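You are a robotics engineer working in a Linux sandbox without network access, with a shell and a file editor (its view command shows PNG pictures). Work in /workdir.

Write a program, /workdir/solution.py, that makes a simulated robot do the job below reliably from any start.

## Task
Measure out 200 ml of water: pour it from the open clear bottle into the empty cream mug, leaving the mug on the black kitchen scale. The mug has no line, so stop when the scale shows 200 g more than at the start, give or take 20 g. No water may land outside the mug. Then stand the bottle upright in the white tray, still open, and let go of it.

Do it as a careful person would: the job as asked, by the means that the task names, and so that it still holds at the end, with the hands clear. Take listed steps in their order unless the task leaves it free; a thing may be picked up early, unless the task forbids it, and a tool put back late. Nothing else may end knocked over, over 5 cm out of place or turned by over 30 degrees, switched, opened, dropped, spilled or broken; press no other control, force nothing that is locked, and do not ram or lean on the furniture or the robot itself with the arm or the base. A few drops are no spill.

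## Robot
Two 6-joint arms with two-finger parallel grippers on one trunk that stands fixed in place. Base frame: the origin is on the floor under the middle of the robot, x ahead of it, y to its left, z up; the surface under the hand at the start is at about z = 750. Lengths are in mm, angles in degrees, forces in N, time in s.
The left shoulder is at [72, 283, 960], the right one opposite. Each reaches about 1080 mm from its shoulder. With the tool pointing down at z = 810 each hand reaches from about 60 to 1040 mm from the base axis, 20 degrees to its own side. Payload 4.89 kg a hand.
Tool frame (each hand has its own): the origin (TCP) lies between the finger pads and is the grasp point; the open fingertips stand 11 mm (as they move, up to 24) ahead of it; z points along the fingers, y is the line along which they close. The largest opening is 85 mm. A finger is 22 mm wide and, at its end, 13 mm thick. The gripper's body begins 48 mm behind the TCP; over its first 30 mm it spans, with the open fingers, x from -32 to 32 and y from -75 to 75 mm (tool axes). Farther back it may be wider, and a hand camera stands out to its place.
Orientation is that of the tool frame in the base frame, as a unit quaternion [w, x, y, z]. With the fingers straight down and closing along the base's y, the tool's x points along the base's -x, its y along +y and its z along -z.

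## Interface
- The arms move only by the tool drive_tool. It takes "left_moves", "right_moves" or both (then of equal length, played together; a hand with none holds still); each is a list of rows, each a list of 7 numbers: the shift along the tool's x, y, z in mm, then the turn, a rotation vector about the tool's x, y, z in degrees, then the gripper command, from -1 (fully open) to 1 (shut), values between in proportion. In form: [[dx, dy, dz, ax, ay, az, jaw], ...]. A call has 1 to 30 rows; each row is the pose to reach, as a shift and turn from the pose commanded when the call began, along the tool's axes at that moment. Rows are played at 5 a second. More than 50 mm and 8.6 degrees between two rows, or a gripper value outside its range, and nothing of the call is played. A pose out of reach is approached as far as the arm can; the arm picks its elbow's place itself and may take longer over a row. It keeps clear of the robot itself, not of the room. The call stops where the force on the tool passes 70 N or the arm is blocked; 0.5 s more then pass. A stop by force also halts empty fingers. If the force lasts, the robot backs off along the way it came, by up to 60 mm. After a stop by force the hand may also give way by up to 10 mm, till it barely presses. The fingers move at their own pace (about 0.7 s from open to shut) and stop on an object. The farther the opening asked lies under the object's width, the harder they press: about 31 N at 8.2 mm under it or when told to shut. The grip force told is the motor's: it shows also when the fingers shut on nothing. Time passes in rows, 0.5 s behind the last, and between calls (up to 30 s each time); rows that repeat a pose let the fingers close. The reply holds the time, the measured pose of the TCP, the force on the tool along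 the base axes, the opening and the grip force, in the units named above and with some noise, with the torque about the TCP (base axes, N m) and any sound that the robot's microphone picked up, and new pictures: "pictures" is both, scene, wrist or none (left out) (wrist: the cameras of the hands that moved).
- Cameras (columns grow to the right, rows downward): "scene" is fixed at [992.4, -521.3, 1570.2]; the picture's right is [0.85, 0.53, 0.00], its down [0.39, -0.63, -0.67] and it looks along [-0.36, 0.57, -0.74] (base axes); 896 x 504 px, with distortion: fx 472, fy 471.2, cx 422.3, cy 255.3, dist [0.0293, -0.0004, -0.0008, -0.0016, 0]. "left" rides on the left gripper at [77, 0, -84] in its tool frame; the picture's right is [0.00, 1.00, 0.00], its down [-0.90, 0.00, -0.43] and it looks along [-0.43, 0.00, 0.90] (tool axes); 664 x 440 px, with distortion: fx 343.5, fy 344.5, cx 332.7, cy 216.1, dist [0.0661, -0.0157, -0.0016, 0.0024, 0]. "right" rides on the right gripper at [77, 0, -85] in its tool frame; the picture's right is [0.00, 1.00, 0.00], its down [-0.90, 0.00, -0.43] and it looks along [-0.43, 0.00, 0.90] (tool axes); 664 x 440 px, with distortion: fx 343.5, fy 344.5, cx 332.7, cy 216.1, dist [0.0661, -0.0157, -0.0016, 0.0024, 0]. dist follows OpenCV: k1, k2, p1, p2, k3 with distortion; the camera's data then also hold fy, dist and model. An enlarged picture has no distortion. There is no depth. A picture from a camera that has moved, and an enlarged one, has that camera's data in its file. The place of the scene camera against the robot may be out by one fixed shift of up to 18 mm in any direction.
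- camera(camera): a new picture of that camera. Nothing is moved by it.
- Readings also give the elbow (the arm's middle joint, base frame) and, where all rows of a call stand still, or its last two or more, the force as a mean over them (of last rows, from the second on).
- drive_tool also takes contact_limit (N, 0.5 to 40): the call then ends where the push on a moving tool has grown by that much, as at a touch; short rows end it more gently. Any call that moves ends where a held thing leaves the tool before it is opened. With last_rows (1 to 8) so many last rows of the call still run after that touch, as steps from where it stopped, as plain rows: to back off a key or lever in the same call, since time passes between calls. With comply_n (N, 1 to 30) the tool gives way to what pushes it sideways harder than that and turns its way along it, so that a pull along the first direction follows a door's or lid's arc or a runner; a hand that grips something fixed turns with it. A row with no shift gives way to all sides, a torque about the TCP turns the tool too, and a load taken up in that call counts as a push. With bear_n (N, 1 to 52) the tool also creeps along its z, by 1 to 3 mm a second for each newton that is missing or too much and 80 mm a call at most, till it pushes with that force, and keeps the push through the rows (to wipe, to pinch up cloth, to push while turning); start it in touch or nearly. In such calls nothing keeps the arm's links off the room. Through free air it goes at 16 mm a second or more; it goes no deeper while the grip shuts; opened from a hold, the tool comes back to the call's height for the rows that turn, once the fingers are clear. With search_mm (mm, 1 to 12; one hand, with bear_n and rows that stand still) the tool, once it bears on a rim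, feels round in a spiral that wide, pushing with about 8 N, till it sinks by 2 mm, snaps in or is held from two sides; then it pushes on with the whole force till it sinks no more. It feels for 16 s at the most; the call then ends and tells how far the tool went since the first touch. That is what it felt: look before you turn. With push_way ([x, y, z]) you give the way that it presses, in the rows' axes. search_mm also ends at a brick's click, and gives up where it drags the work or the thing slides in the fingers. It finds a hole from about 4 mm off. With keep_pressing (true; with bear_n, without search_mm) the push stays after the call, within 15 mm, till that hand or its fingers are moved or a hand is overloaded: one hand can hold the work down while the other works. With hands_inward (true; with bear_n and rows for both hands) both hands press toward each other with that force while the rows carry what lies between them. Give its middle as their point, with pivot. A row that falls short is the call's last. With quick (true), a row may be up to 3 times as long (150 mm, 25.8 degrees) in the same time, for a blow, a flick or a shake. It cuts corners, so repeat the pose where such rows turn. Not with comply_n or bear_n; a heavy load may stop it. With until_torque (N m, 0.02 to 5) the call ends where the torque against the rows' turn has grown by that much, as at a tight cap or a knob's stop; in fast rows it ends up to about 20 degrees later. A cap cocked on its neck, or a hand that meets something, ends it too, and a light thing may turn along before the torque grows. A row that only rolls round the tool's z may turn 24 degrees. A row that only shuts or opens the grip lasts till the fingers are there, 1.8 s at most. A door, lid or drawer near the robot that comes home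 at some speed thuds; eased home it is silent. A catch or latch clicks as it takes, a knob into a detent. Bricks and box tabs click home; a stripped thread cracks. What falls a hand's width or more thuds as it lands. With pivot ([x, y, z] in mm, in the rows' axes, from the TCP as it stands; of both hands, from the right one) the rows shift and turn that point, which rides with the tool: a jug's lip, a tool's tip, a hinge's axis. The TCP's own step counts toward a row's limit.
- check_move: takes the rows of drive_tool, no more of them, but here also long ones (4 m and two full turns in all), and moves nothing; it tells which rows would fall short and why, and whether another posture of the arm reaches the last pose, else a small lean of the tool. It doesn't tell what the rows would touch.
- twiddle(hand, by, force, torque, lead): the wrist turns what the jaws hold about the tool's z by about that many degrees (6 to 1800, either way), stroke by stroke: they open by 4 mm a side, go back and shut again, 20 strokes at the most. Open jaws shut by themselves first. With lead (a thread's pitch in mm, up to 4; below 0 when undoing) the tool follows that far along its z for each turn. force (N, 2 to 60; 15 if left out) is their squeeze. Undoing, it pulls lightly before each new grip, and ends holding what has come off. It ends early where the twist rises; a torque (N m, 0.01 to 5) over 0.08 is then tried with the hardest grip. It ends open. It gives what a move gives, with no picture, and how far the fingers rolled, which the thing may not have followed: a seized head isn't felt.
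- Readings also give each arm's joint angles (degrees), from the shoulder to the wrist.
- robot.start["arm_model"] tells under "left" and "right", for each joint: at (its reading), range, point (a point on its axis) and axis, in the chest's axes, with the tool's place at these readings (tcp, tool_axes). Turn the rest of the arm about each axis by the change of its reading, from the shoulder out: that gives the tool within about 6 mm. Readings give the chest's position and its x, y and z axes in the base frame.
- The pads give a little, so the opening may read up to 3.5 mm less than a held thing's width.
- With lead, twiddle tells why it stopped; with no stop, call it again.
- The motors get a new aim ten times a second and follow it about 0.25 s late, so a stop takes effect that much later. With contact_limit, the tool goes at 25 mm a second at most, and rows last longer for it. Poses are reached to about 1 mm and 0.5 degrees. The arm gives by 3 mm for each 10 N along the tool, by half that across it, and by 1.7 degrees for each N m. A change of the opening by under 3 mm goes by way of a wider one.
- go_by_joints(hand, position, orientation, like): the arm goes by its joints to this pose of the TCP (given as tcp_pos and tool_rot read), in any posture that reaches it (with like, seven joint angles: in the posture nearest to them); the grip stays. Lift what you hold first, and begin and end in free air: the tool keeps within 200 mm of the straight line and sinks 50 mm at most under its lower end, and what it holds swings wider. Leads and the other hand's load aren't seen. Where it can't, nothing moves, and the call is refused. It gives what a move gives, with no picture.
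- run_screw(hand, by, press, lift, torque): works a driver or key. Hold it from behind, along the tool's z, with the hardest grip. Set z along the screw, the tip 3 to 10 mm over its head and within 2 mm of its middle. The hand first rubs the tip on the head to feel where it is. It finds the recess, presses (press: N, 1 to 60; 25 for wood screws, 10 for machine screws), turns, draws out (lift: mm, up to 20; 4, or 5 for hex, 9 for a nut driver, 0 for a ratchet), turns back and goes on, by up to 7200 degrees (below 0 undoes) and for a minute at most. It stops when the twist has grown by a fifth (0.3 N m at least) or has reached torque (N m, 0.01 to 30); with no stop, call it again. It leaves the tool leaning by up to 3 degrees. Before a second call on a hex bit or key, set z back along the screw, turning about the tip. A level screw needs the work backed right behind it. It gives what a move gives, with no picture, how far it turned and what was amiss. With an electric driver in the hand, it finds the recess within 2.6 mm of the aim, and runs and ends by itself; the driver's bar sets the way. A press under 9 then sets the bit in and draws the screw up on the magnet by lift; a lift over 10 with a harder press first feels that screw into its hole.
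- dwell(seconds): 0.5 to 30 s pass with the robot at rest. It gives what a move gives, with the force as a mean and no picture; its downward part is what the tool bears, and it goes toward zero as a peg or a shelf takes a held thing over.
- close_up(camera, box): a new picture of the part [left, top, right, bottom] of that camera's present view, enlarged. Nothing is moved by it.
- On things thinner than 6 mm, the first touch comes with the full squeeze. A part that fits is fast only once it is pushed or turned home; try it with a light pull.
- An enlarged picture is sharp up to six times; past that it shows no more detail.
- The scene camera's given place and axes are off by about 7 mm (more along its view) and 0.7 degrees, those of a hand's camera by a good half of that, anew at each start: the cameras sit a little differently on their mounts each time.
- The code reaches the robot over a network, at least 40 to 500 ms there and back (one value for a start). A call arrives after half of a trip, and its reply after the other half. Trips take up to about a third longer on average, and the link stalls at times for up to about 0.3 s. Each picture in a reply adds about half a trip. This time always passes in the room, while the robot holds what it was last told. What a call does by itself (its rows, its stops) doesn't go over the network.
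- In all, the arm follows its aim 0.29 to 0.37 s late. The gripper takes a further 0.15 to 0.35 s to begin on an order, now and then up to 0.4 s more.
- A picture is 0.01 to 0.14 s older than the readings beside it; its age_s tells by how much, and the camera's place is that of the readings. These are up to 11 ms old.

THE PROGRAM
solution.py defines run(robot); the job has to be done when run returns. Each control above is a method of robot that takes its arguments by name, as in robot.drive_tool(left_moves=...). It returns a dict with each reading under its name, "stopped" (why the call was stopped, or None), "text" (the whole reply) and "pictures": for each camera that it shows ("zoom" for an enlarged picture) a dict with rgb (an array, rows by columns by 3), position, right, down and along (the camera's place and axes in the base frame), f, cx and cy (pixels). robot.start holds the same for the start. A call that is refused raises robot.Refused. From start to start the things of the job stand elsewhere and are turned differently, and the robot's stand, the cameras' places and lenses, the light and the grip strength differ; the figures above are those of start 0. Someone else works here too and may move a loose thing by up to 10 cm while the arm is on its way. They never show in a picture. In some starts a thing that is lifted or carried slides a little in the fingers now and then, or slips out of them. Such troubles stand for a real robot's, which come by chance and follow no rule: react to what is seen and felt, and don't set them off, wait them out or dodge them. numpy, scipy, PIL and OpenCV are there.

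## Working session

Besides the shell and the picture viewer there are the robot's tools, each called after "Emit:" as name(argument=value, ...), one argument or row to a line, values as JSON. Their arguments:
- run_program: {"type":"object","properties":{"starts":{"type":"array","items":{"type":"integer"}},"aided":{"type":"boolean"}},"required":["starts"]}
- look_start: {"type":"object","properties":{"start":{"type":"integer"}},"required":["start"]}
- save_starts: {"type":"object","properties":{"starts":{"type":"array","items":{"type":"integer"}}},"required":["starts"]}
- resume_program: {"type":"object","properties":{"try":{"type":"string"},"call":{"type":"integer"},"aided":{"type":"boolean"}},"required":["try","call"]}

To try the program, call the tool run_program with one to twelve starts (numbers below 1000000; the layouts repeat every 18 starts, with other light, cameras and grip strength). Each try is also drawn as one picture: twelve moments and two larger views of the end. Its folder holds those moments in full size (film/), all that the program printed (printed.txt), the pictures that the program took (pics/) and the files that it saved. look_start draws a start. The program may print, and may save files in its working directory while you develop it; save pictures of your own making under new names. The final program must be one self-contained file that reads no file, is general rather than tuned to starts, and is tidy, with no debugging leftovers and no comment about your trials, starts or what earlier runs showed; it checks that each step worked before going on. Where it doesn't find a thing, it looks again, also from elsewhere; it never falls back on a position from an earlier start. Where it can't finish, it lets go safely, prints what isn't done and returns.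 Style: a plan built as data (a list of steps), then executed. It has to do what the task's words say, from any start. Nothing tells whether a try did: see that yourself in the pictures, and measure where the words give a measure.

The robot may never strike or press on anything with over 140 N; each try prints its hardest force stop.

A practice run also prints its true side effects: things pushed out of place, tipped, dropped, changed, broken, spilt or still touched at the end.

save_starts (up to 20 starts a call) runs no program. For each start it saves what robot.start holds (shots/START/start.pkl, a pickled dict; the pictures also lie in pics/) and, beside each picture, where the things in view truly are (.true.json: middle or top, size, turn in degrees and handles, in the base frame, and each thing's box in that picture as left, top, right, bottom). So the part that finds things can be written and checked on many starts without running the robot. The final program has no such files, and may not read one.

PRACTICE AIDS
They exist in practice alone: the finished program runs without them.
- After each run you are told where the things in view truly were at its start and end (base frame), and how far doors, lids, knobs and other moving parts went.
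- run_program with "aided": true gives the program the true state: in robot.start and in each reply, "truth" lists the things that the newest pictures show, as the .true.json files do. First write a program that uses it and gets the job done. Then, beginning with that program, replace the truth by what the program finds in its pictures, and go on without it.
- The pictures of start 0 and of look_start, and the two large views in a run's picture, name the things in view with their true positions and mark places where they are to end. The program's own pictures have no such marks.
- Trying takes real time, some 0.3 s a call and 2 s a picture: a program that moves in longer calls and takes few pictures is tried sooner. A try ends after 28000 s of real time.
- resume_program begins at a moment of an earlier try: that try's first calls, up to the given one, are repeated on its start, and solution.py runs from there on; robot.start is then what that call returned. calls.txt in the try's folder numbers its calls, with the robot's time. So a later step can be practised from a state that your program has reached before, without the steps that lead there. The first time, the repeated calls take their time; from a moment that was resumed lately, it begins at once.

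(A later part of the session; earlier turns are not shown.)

Emit:
run_program(
  starts=[21,24],
  aided=true,
)

```text
start 21: the program ran to its end; ended at 120 s after 88 calls; force stops 0; side effects: none; picture: runs/009_start21/film.png
truly, at the start (base frame, mm): water bottle middle [828.0, 46.0, 856.0], turned 148.0 degrees; mug middle [878.0, 182.0, 815.0], turned -90.0 degrees; piece tray middle [825.0, -223.0, 761.0], turned -54.0 degrees
truly, at the end (base frame, mm): water bottle middle [826.0, -212.0, 860.0], turned 134.0 degrees; mug middle [878.0, 182.0, 815.0], turned -90.0 degrees; piece tray middle [825.0, -223.0, 761.0], turned -54.0 degrees; kitchen scale middle [860.0, 200.0, 759.0], turned -90.0 degrees; lid middle [900.0, 400.0, 756.0], turned -90.0 degrees; kitchen scale tare button middle [774.0, 145.0, 769.0], slid to -0.0 (shut 0.0, open 2.0); camera shutter middle [1123.0, 191.0, 1225.0], slid to 22.0 (shut 0.0, open 22.0); top brick middle [1075.0, 214.0, 787.0], turned -92.0 degrees; middle brick middle [1075.0, 214.0, 777.0], turned -92.0 degrees; lower brick middle [1075.0, 214.0, 768.0], turned -92.0 degrees; disc middle [1078.0, 273.0, 756.0], turned -40.0 degrees; block middle [1067.0, 214.0, 758.0], turned -92.0 degrees; foot brick middle [1083.0, 213.0, 758.0], turned -92.0 degrees; disc middle [1139.0, 210.0, 756.0], turned 60.0 degrees
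truly, parts that move: kitchen scale tare button slides from 0 (shut) to 2 (open) mm: -0 at the start, -0 to -0 on the way, -0 at the end; camera shutter slides from 0 (shut) to 22 (open) mm: 22 at the start, 22 to 22 on the way, 22 at the end; read key slides from 0 (shut) to 2 (open) mm: -0 at the start, -0 to -0 on the way, -0 at the end; hint key slides from 0 (shut) to 2 (open) mm: -0 at the start, -0 to -0 on the way, -0 at the end; new key slides from 0 (shut) to 2 (open) mm: -0 at the start, -0 to -0 on the way, -0 at the end; save key slides from 0 (shut) to 2 (open) mm: -0 at the start, -0 to -0 on the way, -0 at the end; level dial turns from 0 (shut) to 70 (open) degrees: 0 at the start, 0 to 0 on the way, 0 at the end
find the mug, the tray and the bottle: done
note what the scale shows: 300 g
take the bottle: done
pour the water into the mug: 204 g
stand the bottle in the tray and let go: done
check the amount: 204 g
clock 120.1 pics 39

start 24: the program ran to its end; ended at 124 s after 86 calls; force stops 0; side effects: none; picture: runs/009_start24/film.png
truly, at the start (base frame, mm): water bottle middle [722.0, -47.0, 856.0], turned -113.0 degrees; mug middle [828.0, 132.0, 815.0], turned -90.0 degrees; piece tray middle [832.0, -335.0, 761.0], turned 45.0 degrees; kitchen scale tare button middle [724.0, 95.0, 769.0], slid to -0.0 (shut 0.0, open 2.0)
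truly, at the end (base frame, mm): water bottle middle [824.0, -329.0, 860.0], turned -126.0 degrees; mug middle [828.0, 132.0, 815.0], turned -90.0 degrees; piece tray middle [832.0, -335.0, 761.0], turned 45.0 degrees; kitchen scale middle [810.0, 150.0, 759.0], turned -90.0 degrees; lid middle [850.0, 350.0, 756.0], turned -90.0 degrees; kitchen scale tare button middle [724.0, 95.0, 769.0], slid to -0.0 (shut 0.0, open 2.0); camera shutter middle [1073.0, 141.0, 1225.0], slid to 22.0 (shut 0.0, open 22.0); top brick middle [1025.0, 164.0, 787.0], turned -92.0 degrees; middle brick middle [1025.0, 164.0, 777.0], turned -92.0 degrees; lower brick middle [1025.0, 164.0, 768.0], turned -92.0 degrees; block middle [1017.0, 164.0, 758.0], turned -92.0 degrees; disc middle [1028.0, 224.0, 756.0], turned -40.0 degrees; foot brick middle [1033.0, 164.0, 758.0], turned -92.0 degrees; level dial middle [1047.0, -290.0, 788.0], turned to 0.0 degrees (shut 0.0, open 70.0); save key middle [1049.0, -246.0, 781.0], slid to -0.0 (shut 0.0, open 2.0); new key middle [1049.0, -212.0, 781.0], slid to -0.0 (shut 0.0, open 2.0)
truly, parts that move: kitchen scale tare button slides from 0 (shut) to 2 (open) mm: -0 at the start, -0 to -0 on the way, -0 at the end; camera shutter slides from 0 (shut) to 22 (open) mm: 22 at the start, 22 to 22 on the way, 22 at the end; read key slides from 0 (shut) to 2 (open) mm: -0 at the start, -0 to -0 on the way, -0 at the end; hint key slides from 0 (shut) to 2 (open) mm: -0 at the start, -0 to -0 on the way, -0 at the end; new key slides from 0 (shut) to 2 (open) mm: -0 at the start, -0 to -0 on the way, -0 at the end; save key slides from 0 (shut) to 2 (open) mm: -0 at the start, -0 to -0 on the way, -0 at the end; level dial turns from 0 (shut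) to 70 (open) degrees: 0 at the start, 0 to 0 on the way, 0 at the end
find the mug, the tray and the bottle: done
note what the scale shows: 300 g
take the bottle: done
pour the water into the mug: 199 g
stand the bottle in the tray and let go: done
check the amount: 199 g
clock 124.0 pics 39
```

```bash
cd /workdir; cp dev/sol.py solution.py; grep -n "^GRIP" solution.py; md5sum solution.py
```

```text
36:GRIP = 90.0  # height on the bottle, at which the wrist still passes over tray and scale
d5f171d2098562ece18e9dd899e2ae55  solution.py
```

Emit:
run_program(
  starts=[205,206,207,208,209,210,211,212,213,214,215,217],
)

```text
start 205: the program ran to its end; ended at 138 s after 86 calls; force stops 0; side effects: none; picture: runs/010_start205/film.png
truly, at the start (base frame, mm): water bottle middle [716.0, -37.0, 856.0], turned 81.0 degrees; mug middle [828.0, 132.0, 815.0], turned -90.0 degrees; piece tray middle [797.0, -329.0, 761.0], turned -14.0 degrees; kitchen scale tare button middle [724.0, 95.0, 769.0], slid to -0.0 (shut 0.0, open 2.0); kitchen scale middle [810.0, 150.0, 759.0], turned -90.0 degrees
truly, at the end (base frame, mm): water bottle middle [793.0, -320.0, 860.0], turned 69.0 degrees; mug middle [828.0, 132.0, 815.0], turned -90.0 degrees; piece tray middle [797.0, -329.0, 761.0], turned -14.0 degrees; kitchen scale middle [810.0, 150.0, 759.0], turned -90.0 degrees; lid middle [850.0, 350.0, 756.0], turned -90.0 degrees; kitchen scale tare button middle [724.0, 95.0, 769.0], slid to -0.0 (shut 0.0, open 2.0); camera shutter middle [1073.0, 141.0, 1225.0], slid to 22.0 (shut 0.0, open 22.0); top brick middle [1025.0, 164.0, 787.0], turned -92.0 degrees; middle brick middle [1025.0, 164.0, 777.0], turned -92.0 degrees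; lower brick middle [1025.0, 164.0, 768.0], turned -92.0 degrees; block middle [1017.0, 164.0, 758.0], turned -92.0 degrees; disc middle [1028.0, 223.0, 756.0], turned -40.0 degrees; foot brick middle [1033.0, 163.0, 758.0], turned -92.0 degrees; disc middle [1089.0, 160.0, 756.0], turned 60.0 degrees; level dial middle [1047.0, -290.0, 788.0], turned to 0.0 degrees (shut 0.0, open 70.0)
truly, parts that move: kitchen scale tare button slides from 0 (shut) to 2 (open) mm: -0 at the start, -0 to -0 on the way, -0 at the end; camera shutter slides from 0 (shut) to 22 (open) mm: 22 at the start, 22 to 22 on the way, 22 at the end; read key slides from 0 (shut) to 2 (open) mm: -0 at the start, -0 to -0 on the way, -0 at the end; hint key slides from 0 (shut) to 2 (open) mm: -0 at the start, -0 to -0 on the way, -0 at the end; new key slides from 0 (shut) to 2 (open) mm: -0 at the start, -0 to -0 on the way, -0 at the end; save key slides from 0 (shut) to 2 (open) mm: -0 at the start, -0 to -0 on the way, -0 at the end; level dial turns from 0 (shut) to 70 (open) degrees: 0 at the start, 0 to 0 on the way, 0 at the end
find the mug, the tray and the bottle: done
note what the scale shows: 300 g
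take the bottle: done
pour the water into the mug: 197 g
stand the bottle in the tray and let go: done
check the amount: 197 g

start 206: the program ran to its end; ended at 190 s after 121 calls; force stops 0; side effects: none; picture: runs/010_start206/film.png
truly, at the start (base frame, mm): water bottle middle [762.0, -83.0, 856.0], turned 123.0 degrees; mug middle [828.0, 132.0, 815.0], turned -90.0 degrees; piece tray middle [820.0, -374.0, 761.0], turned -91.0 degrees; kitchen scale tare button middle [724.0, 95.0, 769.0], slid to -0.0 (shut 0.0, open 2.0); kitchen scale middle [810.0, 150.0, 759.0], turned -90.0 degrees
truly, at the end (base frame, mm): water bottle middle [815.0, -372.0, 860.0], turned 111.0 degrees; mug middle [828.0, 132.0, 815.0], turned -90.0 degrees; piece tray middle [820.0, -374.0, 761.0], turned -91.0 degrees; kitchen scale middle [810.0, 150.0, 759.0], turned -90.0 degrees; lid middle [850.0, 350.0, 756.0], turned -90.0 degrees; kitchen scale tare button middle [724.0, 95.0, 769.0], slid to -0.0 (shut 0.0, open 2.0); camera shutter middle [1073.0, 141.0, 1225.0], slid to 22.0 (shut 0.0, open 22.0); top brick middle [1025.0, 164.0, 787.0], turned -92.0 degrees; middle brick middle [1025.0, 164.0, 777.0], turned -92.0 degrees; lower brick middle [1025.0, 164.0, 768.0], turned -92.0 degrees; disc middle [1028.0, 223.0, 756.0], turned -40.0 degrees; block middle [1017.0, 164.0, 758.0], turned -92.0 degrees; foot brick middle [1033.0, 163.0, 758.0], turned -92.0 degrees; level dial middle [1047.0, -290.0, 788.0], turned to 0.0 degrees (shut 0.0, open 70.0); disc middle [1089.0, 160.0, 756.0], turned 60.0 degrees; save key middle [1049.0, -246.0, 781.0], slid to -0.0 (shut 0.0, open 2.0)
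truly, parts that move: kitchen scale tare button slides from 0 (shut) to 2 (open) mm: -0 at the start, -0 to -0 on the way, -0 at the end; camera shutter slides from 0 (shut) to 22 (open) mm: 22 at the start, 22 to 22 on the way, 22 at the end; read key slides from 0 (shut) to 2 (open) mm: -0 at the start, -0 to -0 on the way, -0 at the end; hint key slides from 0 (shut) to 2 (open) mm: -0 at the start, -0 to -0 on the way, -0 at the end; new key slides from 0 (shut) to 2 (open) mm: -0 at the start, -0 to -0 on the way, -0 at the end; save key slides from 0 (shut) to 2 (open) mm: -0 at the start, -0 to -0 on the way, -0 at the end; level dial turns from 0 (shut) to 70 (open) degrees: 0 at the start, 0 to 0 on the way, 0 at the end
find the mug, the tray and the bottle: done
note what the scale shows: 300 g
take the bottle: done
pour the water into the mug: the mug or the scale's display cannot be made out
find the mug, the tray and the bottle: done
take the bottle: done
pour the water into the mug: 194 g
stand the bottle in the tray and let go: done
check the amount: 194 g

start 207: the program ran to its end; ended at 124 s after 87 calls; force stops 0; side effects: none; picture: runs/010_start207/film.png
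truly, at the start (base frame, mm): water bottle middle [768.0, 34.0, 856.0], turned -15.0 degrees; mug middle [828.0, 232.0, 815.0], turned -90.0 degrees; piece tray middle [819.0, -224.0, 761.0], turned 168.0 degrees; kitchen scale tare button middle [724.0, 195.0, 769.0], slid to -0.0 (shut 0.0, open 2.0)
truly, at the end (base frame, mm): water bottle middle [815.0, -217.0, 860.0], turned -31.0 degrees; mug middle [828.0, 232.0, 815.0], turned -90.0 degrees; piece tray middle [819.0, -224.0, 761.0], turned 168.0 degrees; kitchen scale middle [810.0, 250.0, 759.0], turned -90.0 degrees; lid middle [850.0, 450.0, 756.0], turned -90.0 degrees; kitchen scale tare button middle [724.0, 195.0, 769.0], slid to -0.0 (shut 0.0, open 2.0); camera shutter middle [1073.0, 241.0, 1225.0], slid to 22.0 (shut 0.0, open 22.0); top brick middle [1025.0, 264.0, 787.0], turned -92.0 degrees; middle brick middle [1025.0, 264.0, 777.0], turned -92.0 degrees; lower brick middle [1025.0, 264.0, 768.0], turned -92.0 degrees; disc middle [1028.0, 323.0, 756.0], turned -40.0 degrees; block middle [1017.0, 264.0, 758.0], turned -92.0 degrees; foot brick middle [1033.0, 263.0, 758.0], turned -92.0 degrees; level dial middle [1047.0, -190.0, 788.0], turned to 0.0 degrees (shut 0.0, open 70.0); save key middle [1049.0, -146.0, 781.0], slid to -0.0 (shut 0.0, open 2.0); new key middle [1049.0, -112.0, 781.0], slid to -0.0 (shut 0.0, open 2.0)
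truly, parts that move: kitchen scale tare button slides from 0 (shut) to 2 (open) mm: -0 at the start, -0 to -0 on the way, -0 at the end; camera shutter slides from 0 (shut) to 22 (open) mm: 22 at the start, 22 to 22 on the way, 22 at the end; read key slides from 0 (shut) to 2 (open) mm: -0 at the start, -0 to -0 on the way, -0 at the end; hint key slides from 0 (shut) to 2 (open) mm: -0 at the start, -0 to -0 on the way, -0 at the end; new key slides from 0 (shut) to 2 (open) mm: -0 at the start, -0 to -0 on the way, -0 at the end; save key slides from 0 (shut) to 2 (open) mm: -0 at the start, -0 to -0 on the way, -0 at the end; level dial turns from 0 (shut) to 70 (open) degrees: 0 at the start, 0 to 0 on the way, 0 at the end
find the mug, the tray and the bottle: done
note what the scale shows: 300 g
take the bottle: done
pour the water into the mug: 198 g
stand the bottle in the tray and let go: done
check the amount: 198 g

start 208: the program ran to its end; ended at 127 s after 86 calls; force stops 0; side effects: none; picture: runs/010_start208/film.png
truly, at the start (base frame, mm): water bottle middle [848.0, -62.0, 856.0], turned -142.0 degrees; mug middle [778.0, 132.0, 815.0], turned -90.0 degrees; piece tray middle [771.0, -247.0, 761.0], turned -178.0 degrees; kitchen scale tare button middle [674.0, 95.0, 769.0], slid to -0.0 (shut 0.0, open 2.0); kitchen scale middle [760.0, 150.0, 759.0], turned -90.0 degrees
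truly, at the end (base frame, mm): water bottle middle [768.0, -245.0, 860.0], turned -147.0 degrees; mug middle [778.0, 132.0, 815.0], turned -90.0 degrees; piece tray middle [771.0, -247.0, 761.0], turned -178.0 degrees; kitchen scale middle [760.0, 150.0, 759.0], turned -90.0 degrees; kitchen scale tare button middle [674.0, 95.0, 769.0], slid to -0.0 (shut 0.0, open 2.0); camera shutter middle [1023.0, 141.0, 1225.0], slid to 22.0 (shut 0.0, open 22.0); top brick middle [975.0, 164.0, 787.0], turned -92.0 degrees; middle brick middle [975.0, 164.0, 777.0], turned -92.0 degrees; lower brick middle [975.0, 164.0, 768.0], turned -92.0 degrees; disc middle [978.0, 224.0, 756.0], turned -40.0 degrees; block middle [967.0, 164.0, 758.0], turned -92.0 degrees; foot brick middle [983.0, 163.0, 758.0], turned -92.0 degrees; level dial middle [997.0, -290.0, 788.0], turned to 0.0 degrees (shut 0.0, open 70.0); save key middle [999.0, -246.0, 781.0], slid to -0.0 (shut 0.0, open 2.0); new key middle [999.0, -212.0, 781.0], slid to -0.0 (shut 0.0, open 2.0); key box middle [995.0, -220.0, 765.0], turned -90.0 degrees
truly, parts that move: kitchen scale tare button slides from 0 (shut) to 2 (open) mm: -0 at the start, -0 to -0 on the way, -0 at the end; camera shutter slides from 0 (shut) to 22 (open) mm: 22 at the start, 22 to 22 on the way, 22 at the end; read key slides from 0 (shut) to 2 (open) mm: -0 at the start, -0 to -0 on the way, -0 at the end; hint key slides from 0 (shut) to 2 (open) mm: -0 at the start, -0 to -0 on the way, -0 at the end; new key slides from 0 (shut) to 2 (open) mm: -0 at the start, -0 to -0 on the way, -0 at the end; save key slides from 0 (shut) to 2 (open) mm: -0 at the start, -0 to -0 on the way, -0 at the end; level dial turns from 0 (shut) to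 70 (open) degrees: 0 at the start, 0 to 0 on the way, 0 at the end
find the mug, the tray and the bottle: done
note what the scale shows: 300 g
take the bottle: done
pour the water into the mug: 201 g
stand the bottle in the tray and let go: done
check the amount: 201 g

start 209: the program ran to its end; ended at 142 s after 88 calls; force stops 0; side effects: none; picture: runs/010_start209/film.png
truly, at the start (base frame, mm): water bottle middle [847.0, -111.0, 856.0], turned -78.0 degrees; mug middle [828.0, 132.0, 815.0], turned -90.0 degrees; piece tray middle [774.0, -360.0, 761.0], turned 135.0 degrees; kitchen scale tare button middle [724.0, 95.0, 769.0], slid to -0.0 (shut 0.0, open 2.0)
truly, at the end (base frame, mm): water bottle middle [775.0, -364.0, 860.0], turned -80.0 degrees; mug middle [828.0, 132.0, 815.0], turned -90.0 degrees; piece tray middle [774.0, -360.0, 761.0], turned 135.0 degrees; kitchen scale middle [810.0, 150.0, 759.0], turned -90.0 degrees; lid middle [850.0, 350.0, 756.0], turned -90.0 degrees; kitchen scale tare button middle [724.0, 95.0, 769.0], slid to -0.0 (shut 0.0, open 2.0); camera shutter middle [1073.0, 141.0, 1225.0], slid to 22.0 (shut 0.0, open 22.0); top brick middle [1025.0, 164.0, 787.0], turned -92.0 degrees; middle brick middle [1025.0, 164.0, 777.0], turned -92.0 degrees; lower brick middle [1025.0, 164.0, 768.0], turned -92.0 degrees; disc middle [1028.0, 224.0, 756.0], turned -40.0 degrees; block middle [1017.0, 164.0, 758.0], turned -92.0 degrees; foot brick middle [1033.0, 164.0, 758.0], turned -92.0 degrees; disc middle [1089.0, 161.0, 756.0], turned 60.0 degrees
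truly, parts that move: kitchen scale tare button slides from 0 (shut) to 2 (open) mm: -0 at the start, -0 to -0 on the way, -0 at the end; camera shutter slides from 0 (shut) to 22 (open) mm: 22 at the start, 22 to 22 on the way, 22 at the end; read key slides from 0 (shut) to 2 (open) mm: -0 at the start, -0 to -0 on the way, -0 at the end; hint key slides from 0 (shut) to 2 (open) mm: -0 at the start, -0 to -0 on the way, -0 at the end; new key slides from 0 (shut) to 2 (open) mm: -0 at the start, -0 to -0 on the way, -0 at the end; save key slides from 0 (shut) to 2 (open) mm: -0 at the start, -0 to -0 on the way, -0 at the end; level dial turns from 0 (shut) to 70 (open) degrees: 0 at the start, 0 to 0 on the way, 0 at the end
find the mug, the tray and the bottle: done
note what the scale shows: 300 g
take the bottle: done
pour the water into the mug: 201 g
stand the bottle in the tray and let go: done
check the amount: 201 g

start 210: the program ran to its end; ended at 121 s after 86 calls; force stops 0; side effects: none; picture: runs/010_start210/film.png
truly, at the start (base frame, mm): water bottle middle [792.0, -51.0, 856.0], turned 157.0 degrees; mug middle [828.0, 182.0, 815.0], turned -90.0 degrees; piece tray middle [821.0, -279.0, 761.0], turned 20.0 degrees
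truly, at the end (base frame, mm): water bottle middle [823.0, -272.0, 860.0], turned 140.0 degrees; mug middle [828.0, 182.0, 815.0], turned -90.0 degrees; piece tray middle [821.0, -279.0, 761.0], turned 20.0 degrees; kitchen scale middle [810.0, 200.0, 759.0], turned -90.0 degrees; kitchen scale tare button middle [724.0, 145.0, 769.0], slid to -0.0 (shut 0.0, open 2.0); top brick middle [1025.0, 214.0, 787.0], turned -92.0 degrees; middle brick middle [1025.0, 214.0, 777.0], turned -92.0 degrees; lower brick middle [1025.0, 214.0, 768.0], turned -92.0 degrees; disc middle [1028.0, 273.0, 756.0], turned -40.0 degrees; block middle [1017.0, 214.0, 758.0], turned -92.0 degrees; foot brick middle [1033.0, 213.0, 758.0], turned -92.0 degrees; level dial middle [1047.0, -240.0, 788.0], turned to 0.0 degrees (shut 0.0, open 70.0); save key middle [1049.0, -196.0, 781.0], slid to -0.0 (shut 0.0, open 2.0); new key middle [1049.0, -162.0, 781.0], slid to -0.0 (shut 0.0, open 2.0); key box middle [1045.0, -170.0, 765.0], turned -90.0 degrees; disc middle [1089.0, 210.0, 756.0], turned 60.0 degrees
truly, parts that move: kitchen scale tare button slides from 0 (shut) to 2 (open) mm: -0 at the start, -0 to -0 on the way, -0 at the end; read key slides from 0 (shut) to 2 (open) mm: -0 at the start, -0 to -0 on the way, -0 at the end; hint key slides from 0 (shut) to 2 (open) mm: -0 at the start, -0 to -0 on the way, -0 at the end; new key slides from 0 (shut) to 2 (open) mm: -0 at the start, -0 to -0 on the way, -0 at the end; save key slides from 0 (shut) to 2 (open) mm: -0 at the start, -0 to -0 on the way, -0 at the end; level dial turns from 0 (shut) to 70 (open) degrees: 0 at the start, 0 to 0 on the way, 0 at the end
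find the mug, the tray and the bottle: done
note what the scale shows: 300 g
take the bottle: done
pour the water into the mug: 200 g
stand the bottle in the tray and let go: done
check the amount: 200 g

start 211: the program ran to its end; ended at 127 s after 61 calls; force stops 0; side effects: water bottle tipped; spilled 305 ml or g; spilled 305 ml, and the words allow no drop; something was spilt; picture: runs/010_start211/film.png
truly, at the start (base frame, mm): water bottle middle [764.0, -11.0, 856.0], turned -122.0 degrees; mug middle [828.0, 182.0, 815.0], turned -90.0 degrees; piece tray middle [815.0, -315.0, 761.0], turned 120.0 degrees; kitchen scale tare button middle [724.0, 145.0, 769.0], slid to -0.0 (shut 0.0, open 2.0)
truly, at the end (base frame, mm): water bottle middle [850.0, 12.0, 781.0], turned -63.0 degrees; mug middle [828.0, 182.0, 815.0], turned -90.0 degrees; piece tray middle [815.0, -315.0, 761.0], turned 120.0 degrees; camera shutter middle [1073.0, 191.0, 1225.0], slid to 22.0 (shut 0.0, open 22.0)
truly, parts that move: kitchen scale tare button slides from 0 (shut) to 2 (open) mm: -0 at the start, -0 to -0 on the way, -0 at the end; camera shutter slides from 0 (shut) to 22 (open) mm: 22 at the start, 22 to 22 on the way, 22 at the end; read key slides from 0 (shut) to 2 (open) mm: -0 at the start, -0 to -0 on the way, -0 at the end; hint key slides from 0 (shut) to 2 (open) mm: -0 at the start, -0 to -0 on the way, -0 at the end; new key slides from 0 (shut) to 2 (open) mm: -0 at the start, -0 to -0 on the way, -0 at the end; save key slides from 0 (shut) to 2 (open) mm: -0 at the start, -0 to -0 on the way, -0 at the end; level dial turns from 0 (shut) to 70 (open) degrees: 0 at the start, 0 to 0 on the way, 0 at the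 end
find the mug, the tray and the bottle: done
note what the scale shows: 300 g
take the bottle: done
pour the water into the mug: the bottle has slid too far in the fingers
find the mug, the tray and the bottle: the mug, the tray or the standing bottle cannot be made out
find the mug, the tray and the bottle: the mug, the tray or the standing bottle cannot be made out
find the mug, the tray and the bottle: the mug, the tray or the standing bottle cannot be made out
Not done: find the mug, the tray and the bottle; take the bottle; pour the water into the mug; stand the bottle in the tray and let go; check the amount

start 212: the program ran to its end; ended at 145 s after 85 calls; force stops 0; side effects: none; picture: runs/010_start212/film.png
truly, at the start (base frame, mm): water bottle middle [898.0, 30.0, 856.0], turned -163.0 degrees; mug middle [828.0, 232.0, 815.0], turned -90.0 degrees; piece tray middle [895.0, -203.0, 761.0], turned 8.0 degrees
truly, at the end (base frame, mm): water bottle middle [894.0, -204.0, 860.0], turned -174.0 degrees; mug middle [828.0, 232.0, 815.0], turned -90.0 degrees; piece tray middle [895.0, -203.0, 761.0], turned 8.0 degrees; kitchen scale middle [810.0, 250.0, 759.0], turned -90.0 degrees; kitchen scale tare button middle [724.0, 195.0, 769.0], slid to -0.0 (shut 0.0, open 2.0); level dial middle [1047.0, -190.0, 788.0], turned to 0.0 degrees (shut 0.0, open 70.0); camera shutter middle [1073.0, 241.0, 1225.0], slid to 22.0 (shut 0.0, open 22.0); save key middle [1049.0, -146.0, 781.0], slid to -0.0 (shut 0.0, open 2.0); new key middle [1049.0, -112.0, 781.0], slid to -0.0 (shut 0.0, open 2.0); top brick middle [1025.0, 264.0, 787.0], turned -92.0 degrees; key box middle [1045.0, -120.0, 765.0], turned -90.0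 degrees; middle brick middle [1025.0, 264.0, 777.0], turned -92.0 degrees; hint key middle [1049.0, -78.0, 781.0], slid to -0.0 (shut 0.0, open 2.0); lower brick middle [1025.0, 264.0, 768.0], turned -92.0 degrees; block middle [1017.0, 264.0, 758.0], turned -92.0 degrees; read key middle [1049.0, -44.0, 782.0], slid to -0.0 (shut 0.0, open 2.0)
truly, parts that move: camera shutter slides from 0 (shut) to 22 (open) mm: 22 at the start, 22 to 22 on the way, 22 at the end; kitchen scale tare button slides from 0 (shut) to 2 (open) mm: -0 at the start, -0 to -0 on the way, -0 at the end; read key slides from 0 (shut) to 2 (open) mm: -0 at the start, -0 to -0 on the way, -0 at the end; hint key slides from 0 (shut) to 2 (open) mm: -0 at the start, -0 to -0 on the way, -0 at the end; new key slides from 0 (shut) to 2 (open) mm: -0 at the start, -0 to -0 on the way, -0 at the end; save key slides from 0 (shut) to 2 (open) mm: -0 at the start, -0 to -0 on the way, -0 at the end; level dial turns from 0 (shut) to 70 (open) degrees: 0 at the start, 0 to 0 on the way, 0 at the end
find the mug, the tray and the bottle: done
note what the scale shows: 300 g
take the bottle: done
pour the water into the mug: 193 g
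stand the bottle in the tray and let go: done
check the amount: 193 g

start 213: the program ran to its end; ended at 129 s after 85 calls; force stops 0; side effects: none; picture: runs/010_start213/film.png
truly, at the start (base frame, mm): water bottle middle [763.0, 31.0, 856.0], turned -131.0 degrees; mug middle [828.0, 182.0, 815.0], turned -90.0 degrees; piece tray middle [841.0, -191.0, 761.0], turned -17.0 degrees
truly, at the end (base frame, mm): water bottle middle [837.0, -180.0, 860.0], turned -149.0 degrees; mug middle [828.0, 182.0, 815.0], turned -90.0 degrees; piece tray middle [841.0, -191.0, 761.0], turned -17.0 degrees; kitchen scale middle [810.0, 200.0, 759.0], turned -90.0 degrees; lid middle [850.0, 400.0, 756.0], turned -90.0 degrees; kitchen scale tare button middle [724.0, 145.0, 769.0], slid to -0.0 (shut 0.0, open 2.0); camera shutter middle [1073.0, 191.0, 1225.0], slid to 22.0 (shut 0.0, open 22.0); top brick middle [1025.0, 214.0, 787.0], turned -92.0 degrees; middle brick middle [1025.0, 214.0, 777.0], turned -92.0 degrees; lower brick middle [1025.0, 214.0, 768.0], turned -92.0 degrees; disc middle [1028.0, 273.0, 756.0], turned -40.0 degrees; block middle [1017.0, 214.0, 758.0], turned -92.0 degrees; level dial middle [1047.0, -240.0, 788.0], turned to 0.0 degrees (shut 0.0, open 70.0); foot brick middle [1033.0, 213.0, 758.0], turned -92.0 degrees; save key middle [1049.0, -196.0, 781.0], slid to -0.0 (shut 0.0, open 2.0); new key middle [1049.0, -162.0, 781.0], slid to -0.0 (shut 0.0, open 2.0)
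truly, parts that move: camera shutter slides from 0 (shut) to 22 (open) mm: 22 at the start, 22 to 22 on the way, 22 at the end; kitchen scale tare button slides from 0 (shut) to 2 (open) mm: -0 at the start, -0 to -0 on the way, -0 at the end; read key slides from 0 (shut) to 2 (open) mm: -0 at the start, -0 to -0 on the way, -0 at the end; hint key slides from 0 (shut) to 2 (open) mm: -0 at the start, -0 to -0 on the way, -0 at the end; new key slides from 0 (shut) to 2 (open) mm: -0 at the start, -0 to -0 on the way, -0 at the end; save key slides from 0 (shut) to 2 (open) mm: -0 at the start, -0 to -0 on the way, -0 at the end; level dial turns from 0 (shut) to 70 (open) degrees: 0 at the start, 0 to 0 on the way, 0 at the end
find the mug, the tray and the bottle: done
note what the scale shows: 300 g
take the bottle: done
pour the water into the mug: 200 g
stand the bottle in the tray and let go: done
check the amount: 200 g

start 214: the program ran to its end; ended at 122 s after 85 calls; force stops 0; side effects: none; picture: runs/010_start214/film.png
truly, at the start (base frame, mm): water bottle middle [837.0, 11.0, 856.0], turned 7.0 degrees; mug middle [878.0, 182.0, 815.0], turned -90.0 degrees; piece tray middle [834.0, -143.0, 761.0], turned -91.0 degrees
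truly, at the end (base frame, mm): water bottle middle [831.0, -144.0, 860.0], turned -6.0 degrees; mug middle [878.0, 182.0, 815.0], turned -90.0 degrees; piece tray middle [834.0, -143.0, 761.0], turned -91.0 degrees; kitchen scale middle [860.0, 200.0, 759.0], turned -90.0 degrees; kitchen scale tare button middle [774.0, 145.0, 769.0], slid to -0.0 (shut 0.0, open 2.0); camera shutter middle [1123.0, 191.0, 1225.0], slid to 22.0 (shut 0.0, open 22.0); top brick middle [1075.0, 214.0, 787.0], turned -92.0 degrees; middle brick middle [1075.0, 214.0, 777.0], turned -92.0 degrees; lower brick middle [1075.0, 214.0, 768.0], turned -92.0 degrees; disc middle [1078.0, 273.0, 756.0], turned -40.0 degrees; block middle [1067.0, 214.0, 758.0], turned -92.0 degrees; foot brick middle [1083.0, 213.0, 758.0], turned -92.0 degrees; disc middle [1139.0, 210.0, 756.0], turned 60.0 degrees; new key middle [1099.0, -162.0, 781.0], slid to -0.0 (shut 0.0, open 2.0); hint key middle [1099.0, -128.0, 781.0], slid to -0.0 (shut 0.0, open 2.0)
truly, parts that move: kitchen scale tare button slides from 0 (shut) to 2 (open) mm: -0 at the start, -0 to -0 on the way, -0 at the end; camera shutter slides from 0 (shut) to 22 (open) mm: 22 at the start, 22 to 22 on the way, 22 at the end; read key slides from 0 (shut) to 2 (open) mm: -0 at the start, -0 to -0 on the way, -0 at the end; hint key slides from 0 (shut) to 2 (open) mm: -0 at the start, -0 to -0 on the way, -0 at the end; new key slides from 0 (shut) to 2 (open) mm: -0 at the start, -0 to -0 on the way, -0 at the end; save key slides from 0 (shut) to 2 (open) mm: -0 at the start, -0 to -0 on the way, -0 at the end; level dial turns from 0 (shut) to 70 (open) degrees: 0 at the start, 0 to 0 on the way, 0 at the end
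find the mug, the tray and the bottle: done
note what the scale shows: 300 g
take the bottle: done
pour the water into the mug: 203 g
stand the bottle in the tray and let go: done
check the amount: 203 g

start 215: the program ran to its end; ended at 161 s after 105 calls; force stops 0; side effects: none; picture: runs/010_start215/film.png
truly, at the start (base frame, mm): water bottle middle [888.0, 8.0, 856.0], turned -30.0 degrees; mug middle [828.0, 132.0, 815.0], turned -90.0 degrees; piece tray middle [809.0, -335.0, 761.0], turned -44.0 degrees; kitchen scale tare button middle [724.0, 95.0, 769.0], slid to -0.0 (shut 0.0, open 2.0)
truly, at the end (base frame, mm): water bottle middle [807.0, -324.0, 860.0], turned -40.0 degrees; mug middle [828.0, 132.0, 815.0], turned -90.0 degrees; piece tray middle [809.0, -335.0, 761.0], turned -44.0 degrees; kitchen scale middle [810.0, 150.0, 759.0], turned -90.0 degrees; lid middle [850.0, 350.0, 756.0], turned -90.0 degrees; kitchen scale tare button middle [724.0, 95.0, 769.0], slid to -0.0 (shut 0.0, open 2.0); camera shutter middle [1073.0, 141.0, 1225.0], slid to 22.0 (shut 0.0, open 22.0); top brick middle [1025.0, 164.0, 787.0], turned -92.0 degrees; middle brick middle [1025.0, 164.0, 777.0], turned -92.0 degrees; lower brick middle [1025.0, 164.0, 768.0], turned -92.0 degrees; disc middle [1028.0, 224.0, 756.0], turned -40.0 degrees; block middle [1017.0, 164.0, 758.0], turned -92.0 degrees; foot brick middle [1033.0, 164.0, 758.0], turned -92.0 degrees; level dial middle [1047.0, -290.0, 788.0], turned to 0.0 degrees (shut 0.0, open 70.0); save key middle [1049.0, -246.0, 781.0], slid to -0.0 (shut 0.0, open 2.0); disc middle [1089.0, 161.0, 756.0], turned 60.0 degrees
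truly, parts that move: kitchen scale tare button slides from 0 (shut) to 2 (open) mm: -0 at the start, -0 to -0 on the way, -0 at the end; camera shutter slides from 0 (shut) to 22 (open) mm: 22 at the start, 22 to 22 on the way, 22 at the end; read key slides from 0 (shut) to 2 (open) mm: -0 at the start, -0 to -0 on the way, -0 at the end; hint key slides from 0 (shut) to 2 (open) mm: -0 at the start, -0 to -0 on the way, -0 at the end; new key slides from 0 (shut) to 2 (open) mm: -0 at the start, -0 to -0 on the way, -0 at the end; save key slides from 0 (shut) to 2 (open) mm: -0 at the start, -0 to -0 on the way, -0 at the end; level dial turns from 0 (shut) to 70 (open) degrees: 0 at the start, 0 to 0 on the way, 0 at the end
find the mug, the tray and the bottle: done
note what the scale shows: 300 g
take the bottle: done
pour the water into the mug: 196 g
stand the bottle in the tray and let go: done
check the amount: 196 g

start 217: the program ran to its end; ended at 122 s after 86 calls; force stops 0; side effects: none; picture: runs/010_start217/film.png
truly, at the start (base frame, mm): water bottle middle [896.0, -30.0, 856.0], turned 80.0 degrees; mug middle [828.0, 232.0, 815.0], turned -90.0 degrees; piece tray middle [844.0, -279.0, 761.0], turned -97.0 degrees; kitchen scale tare button middle [724.0, 195.0, 769.0], slid to -0.0 (shut 0.0, open 2.0); kitchen scale middle [810.0, 250.0, 759.0], turned -90.0 degrees
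truly, at the end (base frame, mm): water bottle middle [844.0, -265.0, 860.0], turned 76.0 degrees; mug middle [828.0, 232.0, 815.0], turned -90.0 degrees; piece tray middle [844.0, -279.0, 761.0], turned -97.0 degrees; kitchen scale middle [810.0, 250.0, 759.0], turned -90.0 degrees; lid middle [850.0, 450.0, 756.0], turned -90.0 degrees; kitchen scale tare button middle [724.0, 195.0, 769.0], slid to -0.0 (shut 0.0, open 2.0); camera shutter middle [1073.0, 241.0, 1225.0], slid to 22.0 (shut 0.0, open 22.0); top brick middle [1025.0, 264.0, 787.0], turned -92.0 degrees; middle brick middle [1025.0, 264.0, 777.0], turned -92.0 degrees; lower brick middle [1025.0, 264.0, 768.0], turned -92.0 degrees; disc middle [1028.0, 323.0, 756.0], turned -40.0 degrees; block middle [1017.0, 264.0, 758.0], turned -92.0 degrees; foot brick middle [1033.0, 263.0, 758.0], turned -92.0 degrees; level dial middle [1047.0, -190.0, 788.0], turned to 0.0 degrees (shut 0.0, open 70.0); save key middle [1049.0, -146.0, 781.0], slid to -0.0 (shut 0.0, open 2.0); new key middle [1049.0, -112.0, 781.0], slid to -0.0 (shut 0.0, open 2.0)
truly, parts that move: kitchen scale tare button slides from 0 (shut) to 2 (open) mm: -0 at the start, -0 to -0 on the way, -0 at the end; camera shutter slides from 0 (shut) to 22 (open) mm: 22 at the start, 22 to 22 on the way, 22 at the end; hint key slides from 0 (shut) to 2 (open) mm: -0 at the start, -0 to -0 on the way, -0 at the end; read key slides from 0 (shut) to 2 (open) mm: -0 at the start, -0 to -0 on the way, -0 at the end; new key slides from 0 (shut) to 2 (open) mm: -0 at the start, -0 to -0 on the way, -0 at the end; save key slides from 0 (shut) to 2 (open) mm: -0 at the start, -0 to -0 on the way, -0 at the end; level dial turns from 0 (shut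) to 70 (open) degrees: 0 at the start, 0 to 0 on the way, 0 at the end
find the mug, the tray and the bottle: done
note what the scale shows: 300 g
take the bottle: done
pour the water into the mug: 197 g
stand the bottle in the tray and let go: done
check the amount: 197 g
```

View /workdir/runs/010_start211/film.png

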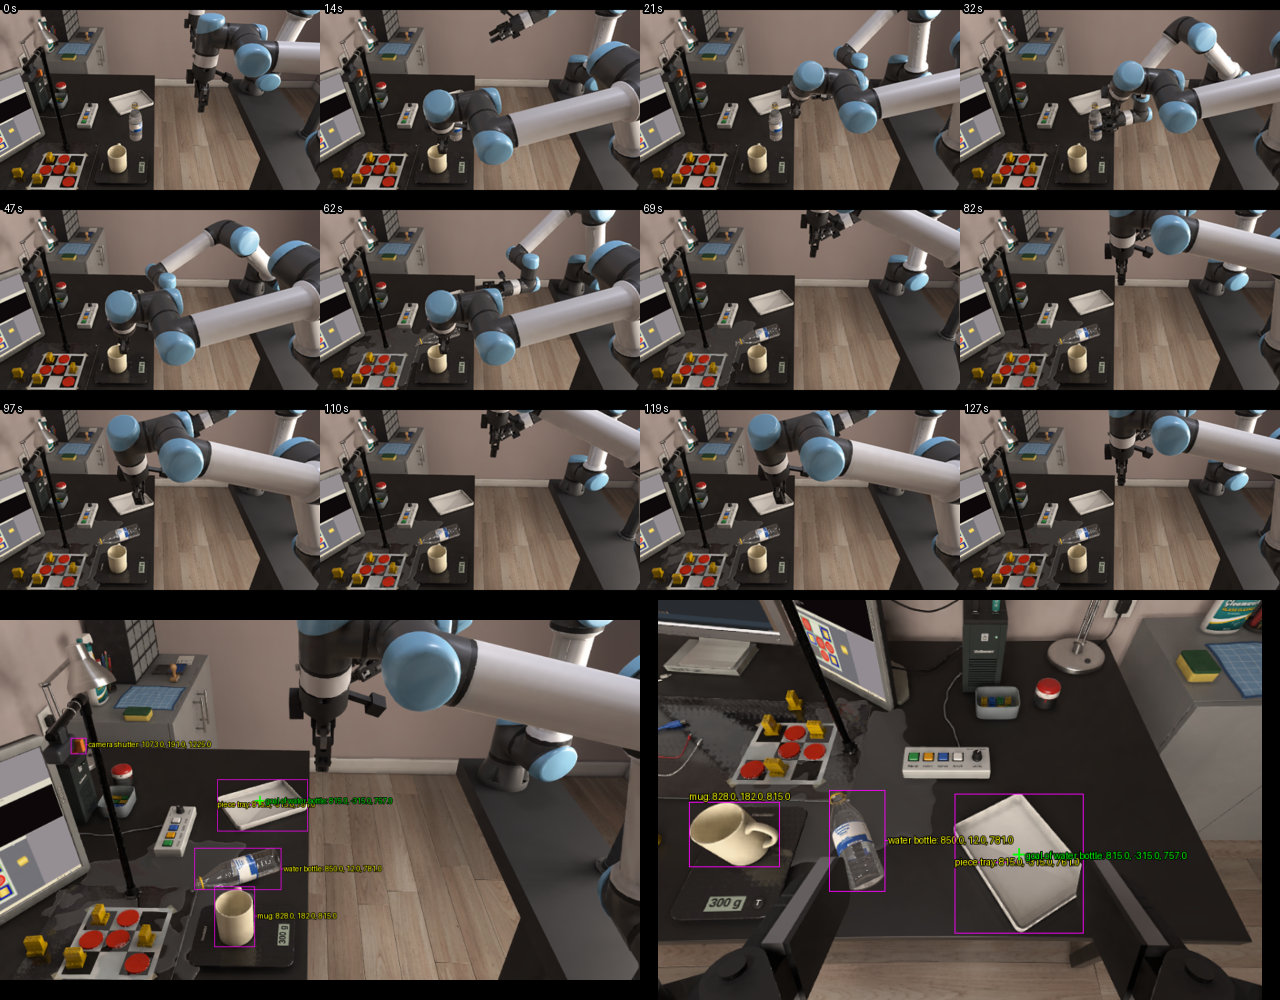

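```bash
cd /workdir; cut -c1-200 runs/010_start211/calls.txt; ls runs/010_start211/pics runs/010_start211/film; cp solution.py dev/v1_final.py
```

```text
1 2.5 s drive_tool
2 7.3 s go_by_joints
3 7.5 s camera
4 14.0 s drive_tool
5 14.2 s close_up
6 14.8 s close_up
7 17.5 s drive_tool
8 17.7 s close_up
9 21.4 s drive_tool
10 21.6 s close_up
11 22.1 s camera
12 25.8 s drive_tool
13 26.0 s close_up
14 26.5 s camera
15 29.5 s drive_tool
16 29.7 s close_up
17 32.4 s drive_tool
18 32.6 s close_up
19 35.0 s drive_tool
20 36.7 s drive_tool
21 36.9 s close_up
22 39.7 s drive_tool
23 40.0 s close_up
24 44.1 s drive_tool
25 44.3 s close_up
26 47.2 s drive_tool
27 50.2 s drive_tool
28 55.3 s drive_tool
29 57.1 s drive_tool
30 60.2 s drive_tool
31 62.1 s drive_tool
32 66.0 s drive_tool
33 68.5 s go_by_joints
34 68.8 s camera
35 72.2 s camera
36 76.7 s drive_tool
37 77.0 s camera
38 78.8 s camera
39 82.2 s drive_tool
40 82.4 s camera
41 84.4 s camera
42 88.5 s drive_tool
43 89.6 s go_by_joints
44 89.8 s camera
45 92.5 s camera
46 97.3 s drive_tool
47 97.5 s camera
48 99.2 s camera
49 102.9 s drive_tool
50 103.1 s camera
51 105.4 s camera
52 109.5 s drive_tool
53 110.6 s go_by_joints
54 110.8 s camera
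55 114.4 s camera
56 119.0 s drive_tool
57 119.2 s camera
58 121.1 s camera
59 124.8 s drive_tool
60 125.0 s camera
61 127.0 s camera
runs/010_start211/film:
00_0s.png
01_14s.png
02_21s.png
03_32s.png
04_47s.png
05_62s.png
06_69s.png
07_82s.png
08_97s.png
09_110s.png
10_119s.png
11_127s.png

runs/010_start211/pics:
000_left.json
000_left.png
000_right.json
000_right.png
000_scene.json
000_scene.png
004_left.json
004_left.png
007_zoom.json
007_zoom.png
008_zoom.json
008_zoom.png
010_zoom.json
010_zoom.png
013_zoom.json
013_zoom.png
014_right.json
014_right.png
016_zoom.json
016_zoom.png
017_right.json
017_right.png
020_zoom.json
020_zoom.png
023_zoom.json
023_zoom.png
026_zoom.json
026_zoom.png
029_zoom.json
029_zoom.png
031_zoom.json
031_zoom.png
044_left.json
044_left.png
045_left.json
045_left.png
048_left.json
048_left.png
049_left.json
049_left.png
052_left.json
052_left.png
053_left.json
053_left.png
057_left.json
057_left.png
058_left.json
058_left.png
061_left.json
061_left.png
062_left.json
062_left.png
065_left.json
065_left.png
066_left.json
066_left.png
070_left.json
070_left.png
071_left.json
071_left.png
074_left.json
074_left.png
075_left.json
075_left.png
077_left.json
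077_left.png
078_left.json
078_left.png
```

```bash
cd /workdir; cat dev/mont.py; cd runs/010_start211; python - <<'E'
import cv2,numpy as np
ims=[]
for f in ['pics/023_zoom.png','pics/026_zoom.png','pics/029_zoom.png','pics/031_zoom.png','film/04_47s.png','film/05_62s.png']:
    im=cv2.imread(f); s=min(600/im.shape[1],420/im.shape[0]); im=cv2.resize(im,None,fx=s,fy=s,interpolation=cv2.INTER_AREA)
    c=np.zeros((420,600,3),np.uint8); c[:im.shape[0],:im.shape[1]]=im; cv2.putText(c,f,(3,14),0,.5,(0,255,255),1); ims.append(c)
cv2.imwrite('/tmp/a.png',np.vstack([np.hstack(ims[i:i+2]) for i in (0,2,4)]))
E
cat pics/031_zoom.json | head -50; ls
```

```text
import sys,cv2,numpy as np
out=sys.argv[1]; cols=int(sys.argv[2]); W=int(sys.argv[3]); fs=sys.argv[4:]
ims=[]
for f in fs:
    im=cv2.imread(f); H=int(W*440/664)
    s=min(W/im.shape[1],H/im.shape[0]); im=cv2.resize(im,None,fx=s,fy=s,interpolation=cv2.INTER_AREA)
    c=np.zeros((H,W,3),np.uint8); c[:im.shape[0],:im.shape[1]]=im[:H,:W]
    cv2.putText(c,'/'.join(f.split('/')[-3:])[-34:],(3,12),0,.4,(0,255,255),1); ims.append(c)
while len(ims)%cols: ims.append(np.zeros_like(ims[0]))
cv2.imwrite(out,np.vstack([np.hstack(ims[i:i+cols]) for i in range(0,len(ims),cols)]))
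{"position": [691.2, 345.5, 1117.7], "right": [0.0003, 0.838, -0.5456], "down": [0.8815, 0.2573, 0.3959], "along": [0.4722, -0.4811, -0.7387], "f": 541.6, "cx": 456.8, "cy": 308.3, "age_s": 0.142}calls.txt
film
film.png
pics
printed.txt
solution.py
```

View /tmp/a.png

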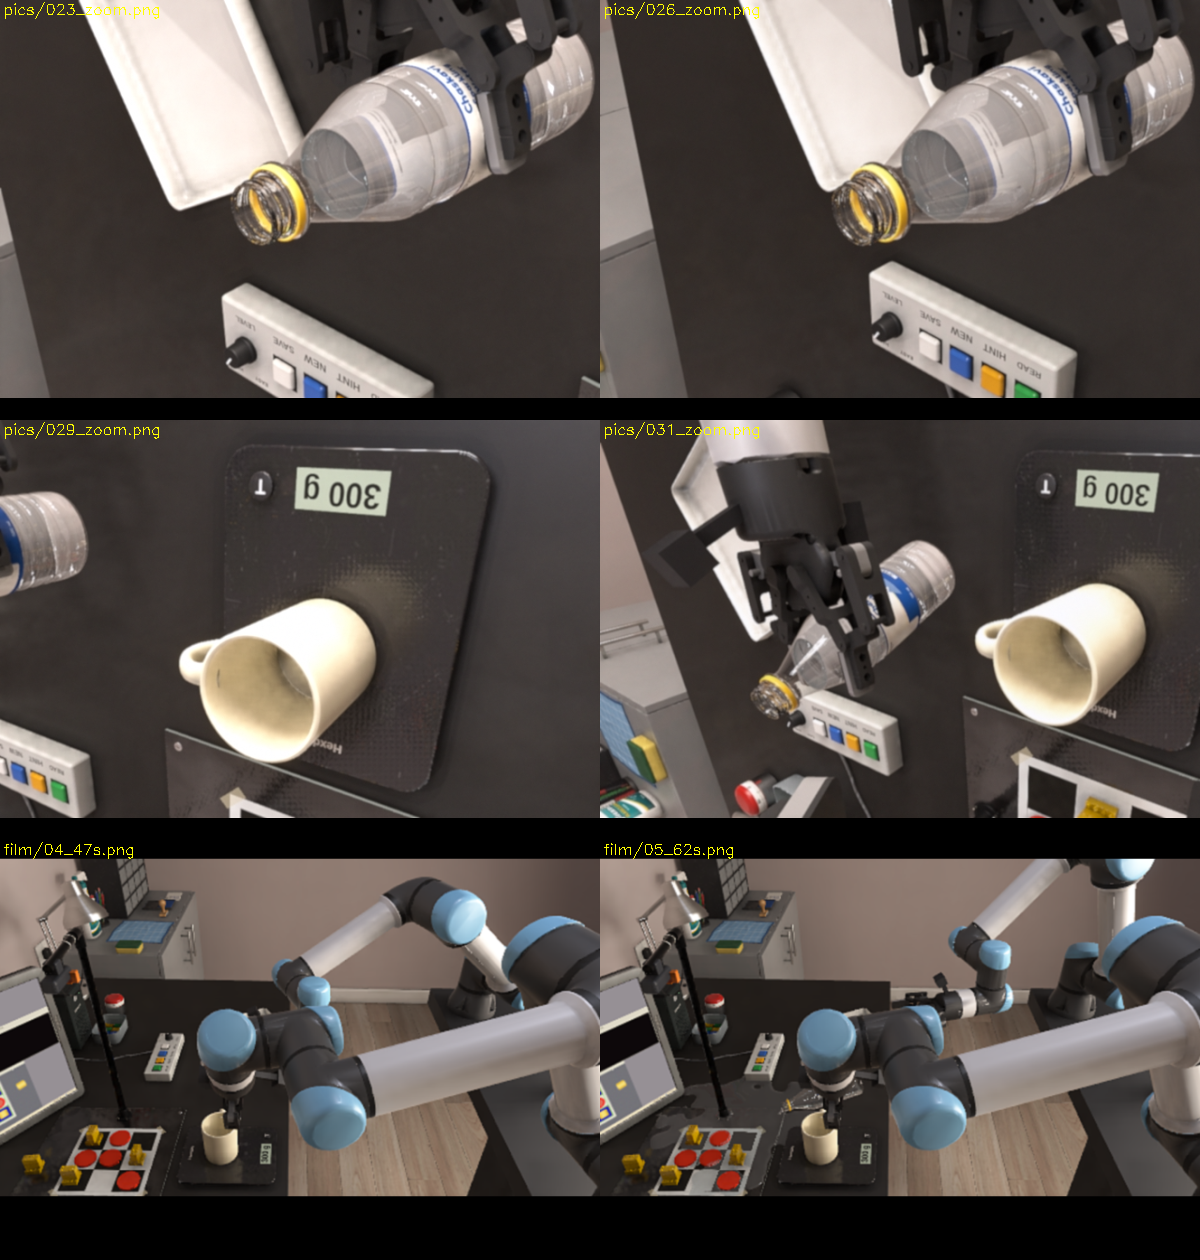

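```bash
cd /workdir/runs/010_start206; sed -n 20,62p calls.txt | tr '\n' ';'; ls pics | grep png | tr '\n' ' '
```

```text
20 35.7 s drive_tool;21 35.9 s close_up;22 38.6 s drive_tool;23 38.9 s close_up;24 42.4 s drive_tool;25 42.6 s close_up;26 43.1 s camera;27 44.8 s drive_tool;28 45.0 s close_up;29 45.6 s camera;30 47.7 s drive_tool;31 48.0 s close_up;32 48.5 s camera;33 50.0 s drive_tool;34 53.2 s drive_tool;35 54.4 s drive_tool;36 56.1 s drive_tool;37 59.1 s drive_tool;38 61.0 s drive_tool;39 64.2 s drive_tool;40 66.7 s go_by_joints;41 66.9 s camera;42 72.9 s drive_tool;43 73.1 s close_up;44 76.5 s drive_tool;45 76.7 s close_up;46 77.2 s camera;47 80.7 s drive_tool;48 81.0 s close_up;49 81.5 s camera;50 84.5 s drive_tool;51 84.7 s close_up;52 87.4 s drive_tool;53 87.6 s close_up;54 89.9 s drive_tool;55 91.5 s drive_tool;56 91.8 s close_up;57 94.7 s drive_tool;58 94.9 s close_up;59 99.1 s drive_tool;60 99.3 s close_up;61 104.8 s drive_tool;62 106.2 s drive_tool;000_left.png 000_right.png 000_scene.png 004_left.png 007_zoom.png 008_zoom.png 010_zoom.png 013_zoom.png 014_right.png 016_zoom.png 017_right.png 020_zoom.png 022_zoom.png 026_zoom.png 028_zoom.png 031_zoom.png 032_left.png 034_zoom.png 035_left.png 038_zoom.png 039_left.png 051_left.png 054_zoom.png 056_zoom.png 057_right.png 060_zoom.png 061_right.png 063_zoom.png 066_zoom.png 069_zoom.png 072_zoom.png 074_zoom.png 078_zoom.png 080_zoom.png 082_zoom.png 085_zoom.png 087_zoom.png 089_zoom.png 091_zoom.png 094_zoom.png 096_zoom.png 098_zoom.png 101_zoom.png 103_zoom.png 105_zoom.png 107_zoom.png 110_zoom.png 112_zoom.png 116_zoom.png 120_zoom.png 123_zoom.png 127_zoom.png 130_zoom.png 133_left.png 136_zoom.png 141_zoom.png 143_left.png 145_zoom.png 
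```

```bash
cd /workdir/runs/010_start206; python ../../dev/mont.py /tmp/a.png 2 600 pics/026_zoom.png pics/031_zoom.png pics/032_left.png pics/034_zoom.png pics/038_zoom.png pics/074_zoom.png
```

```text
(no output)
```

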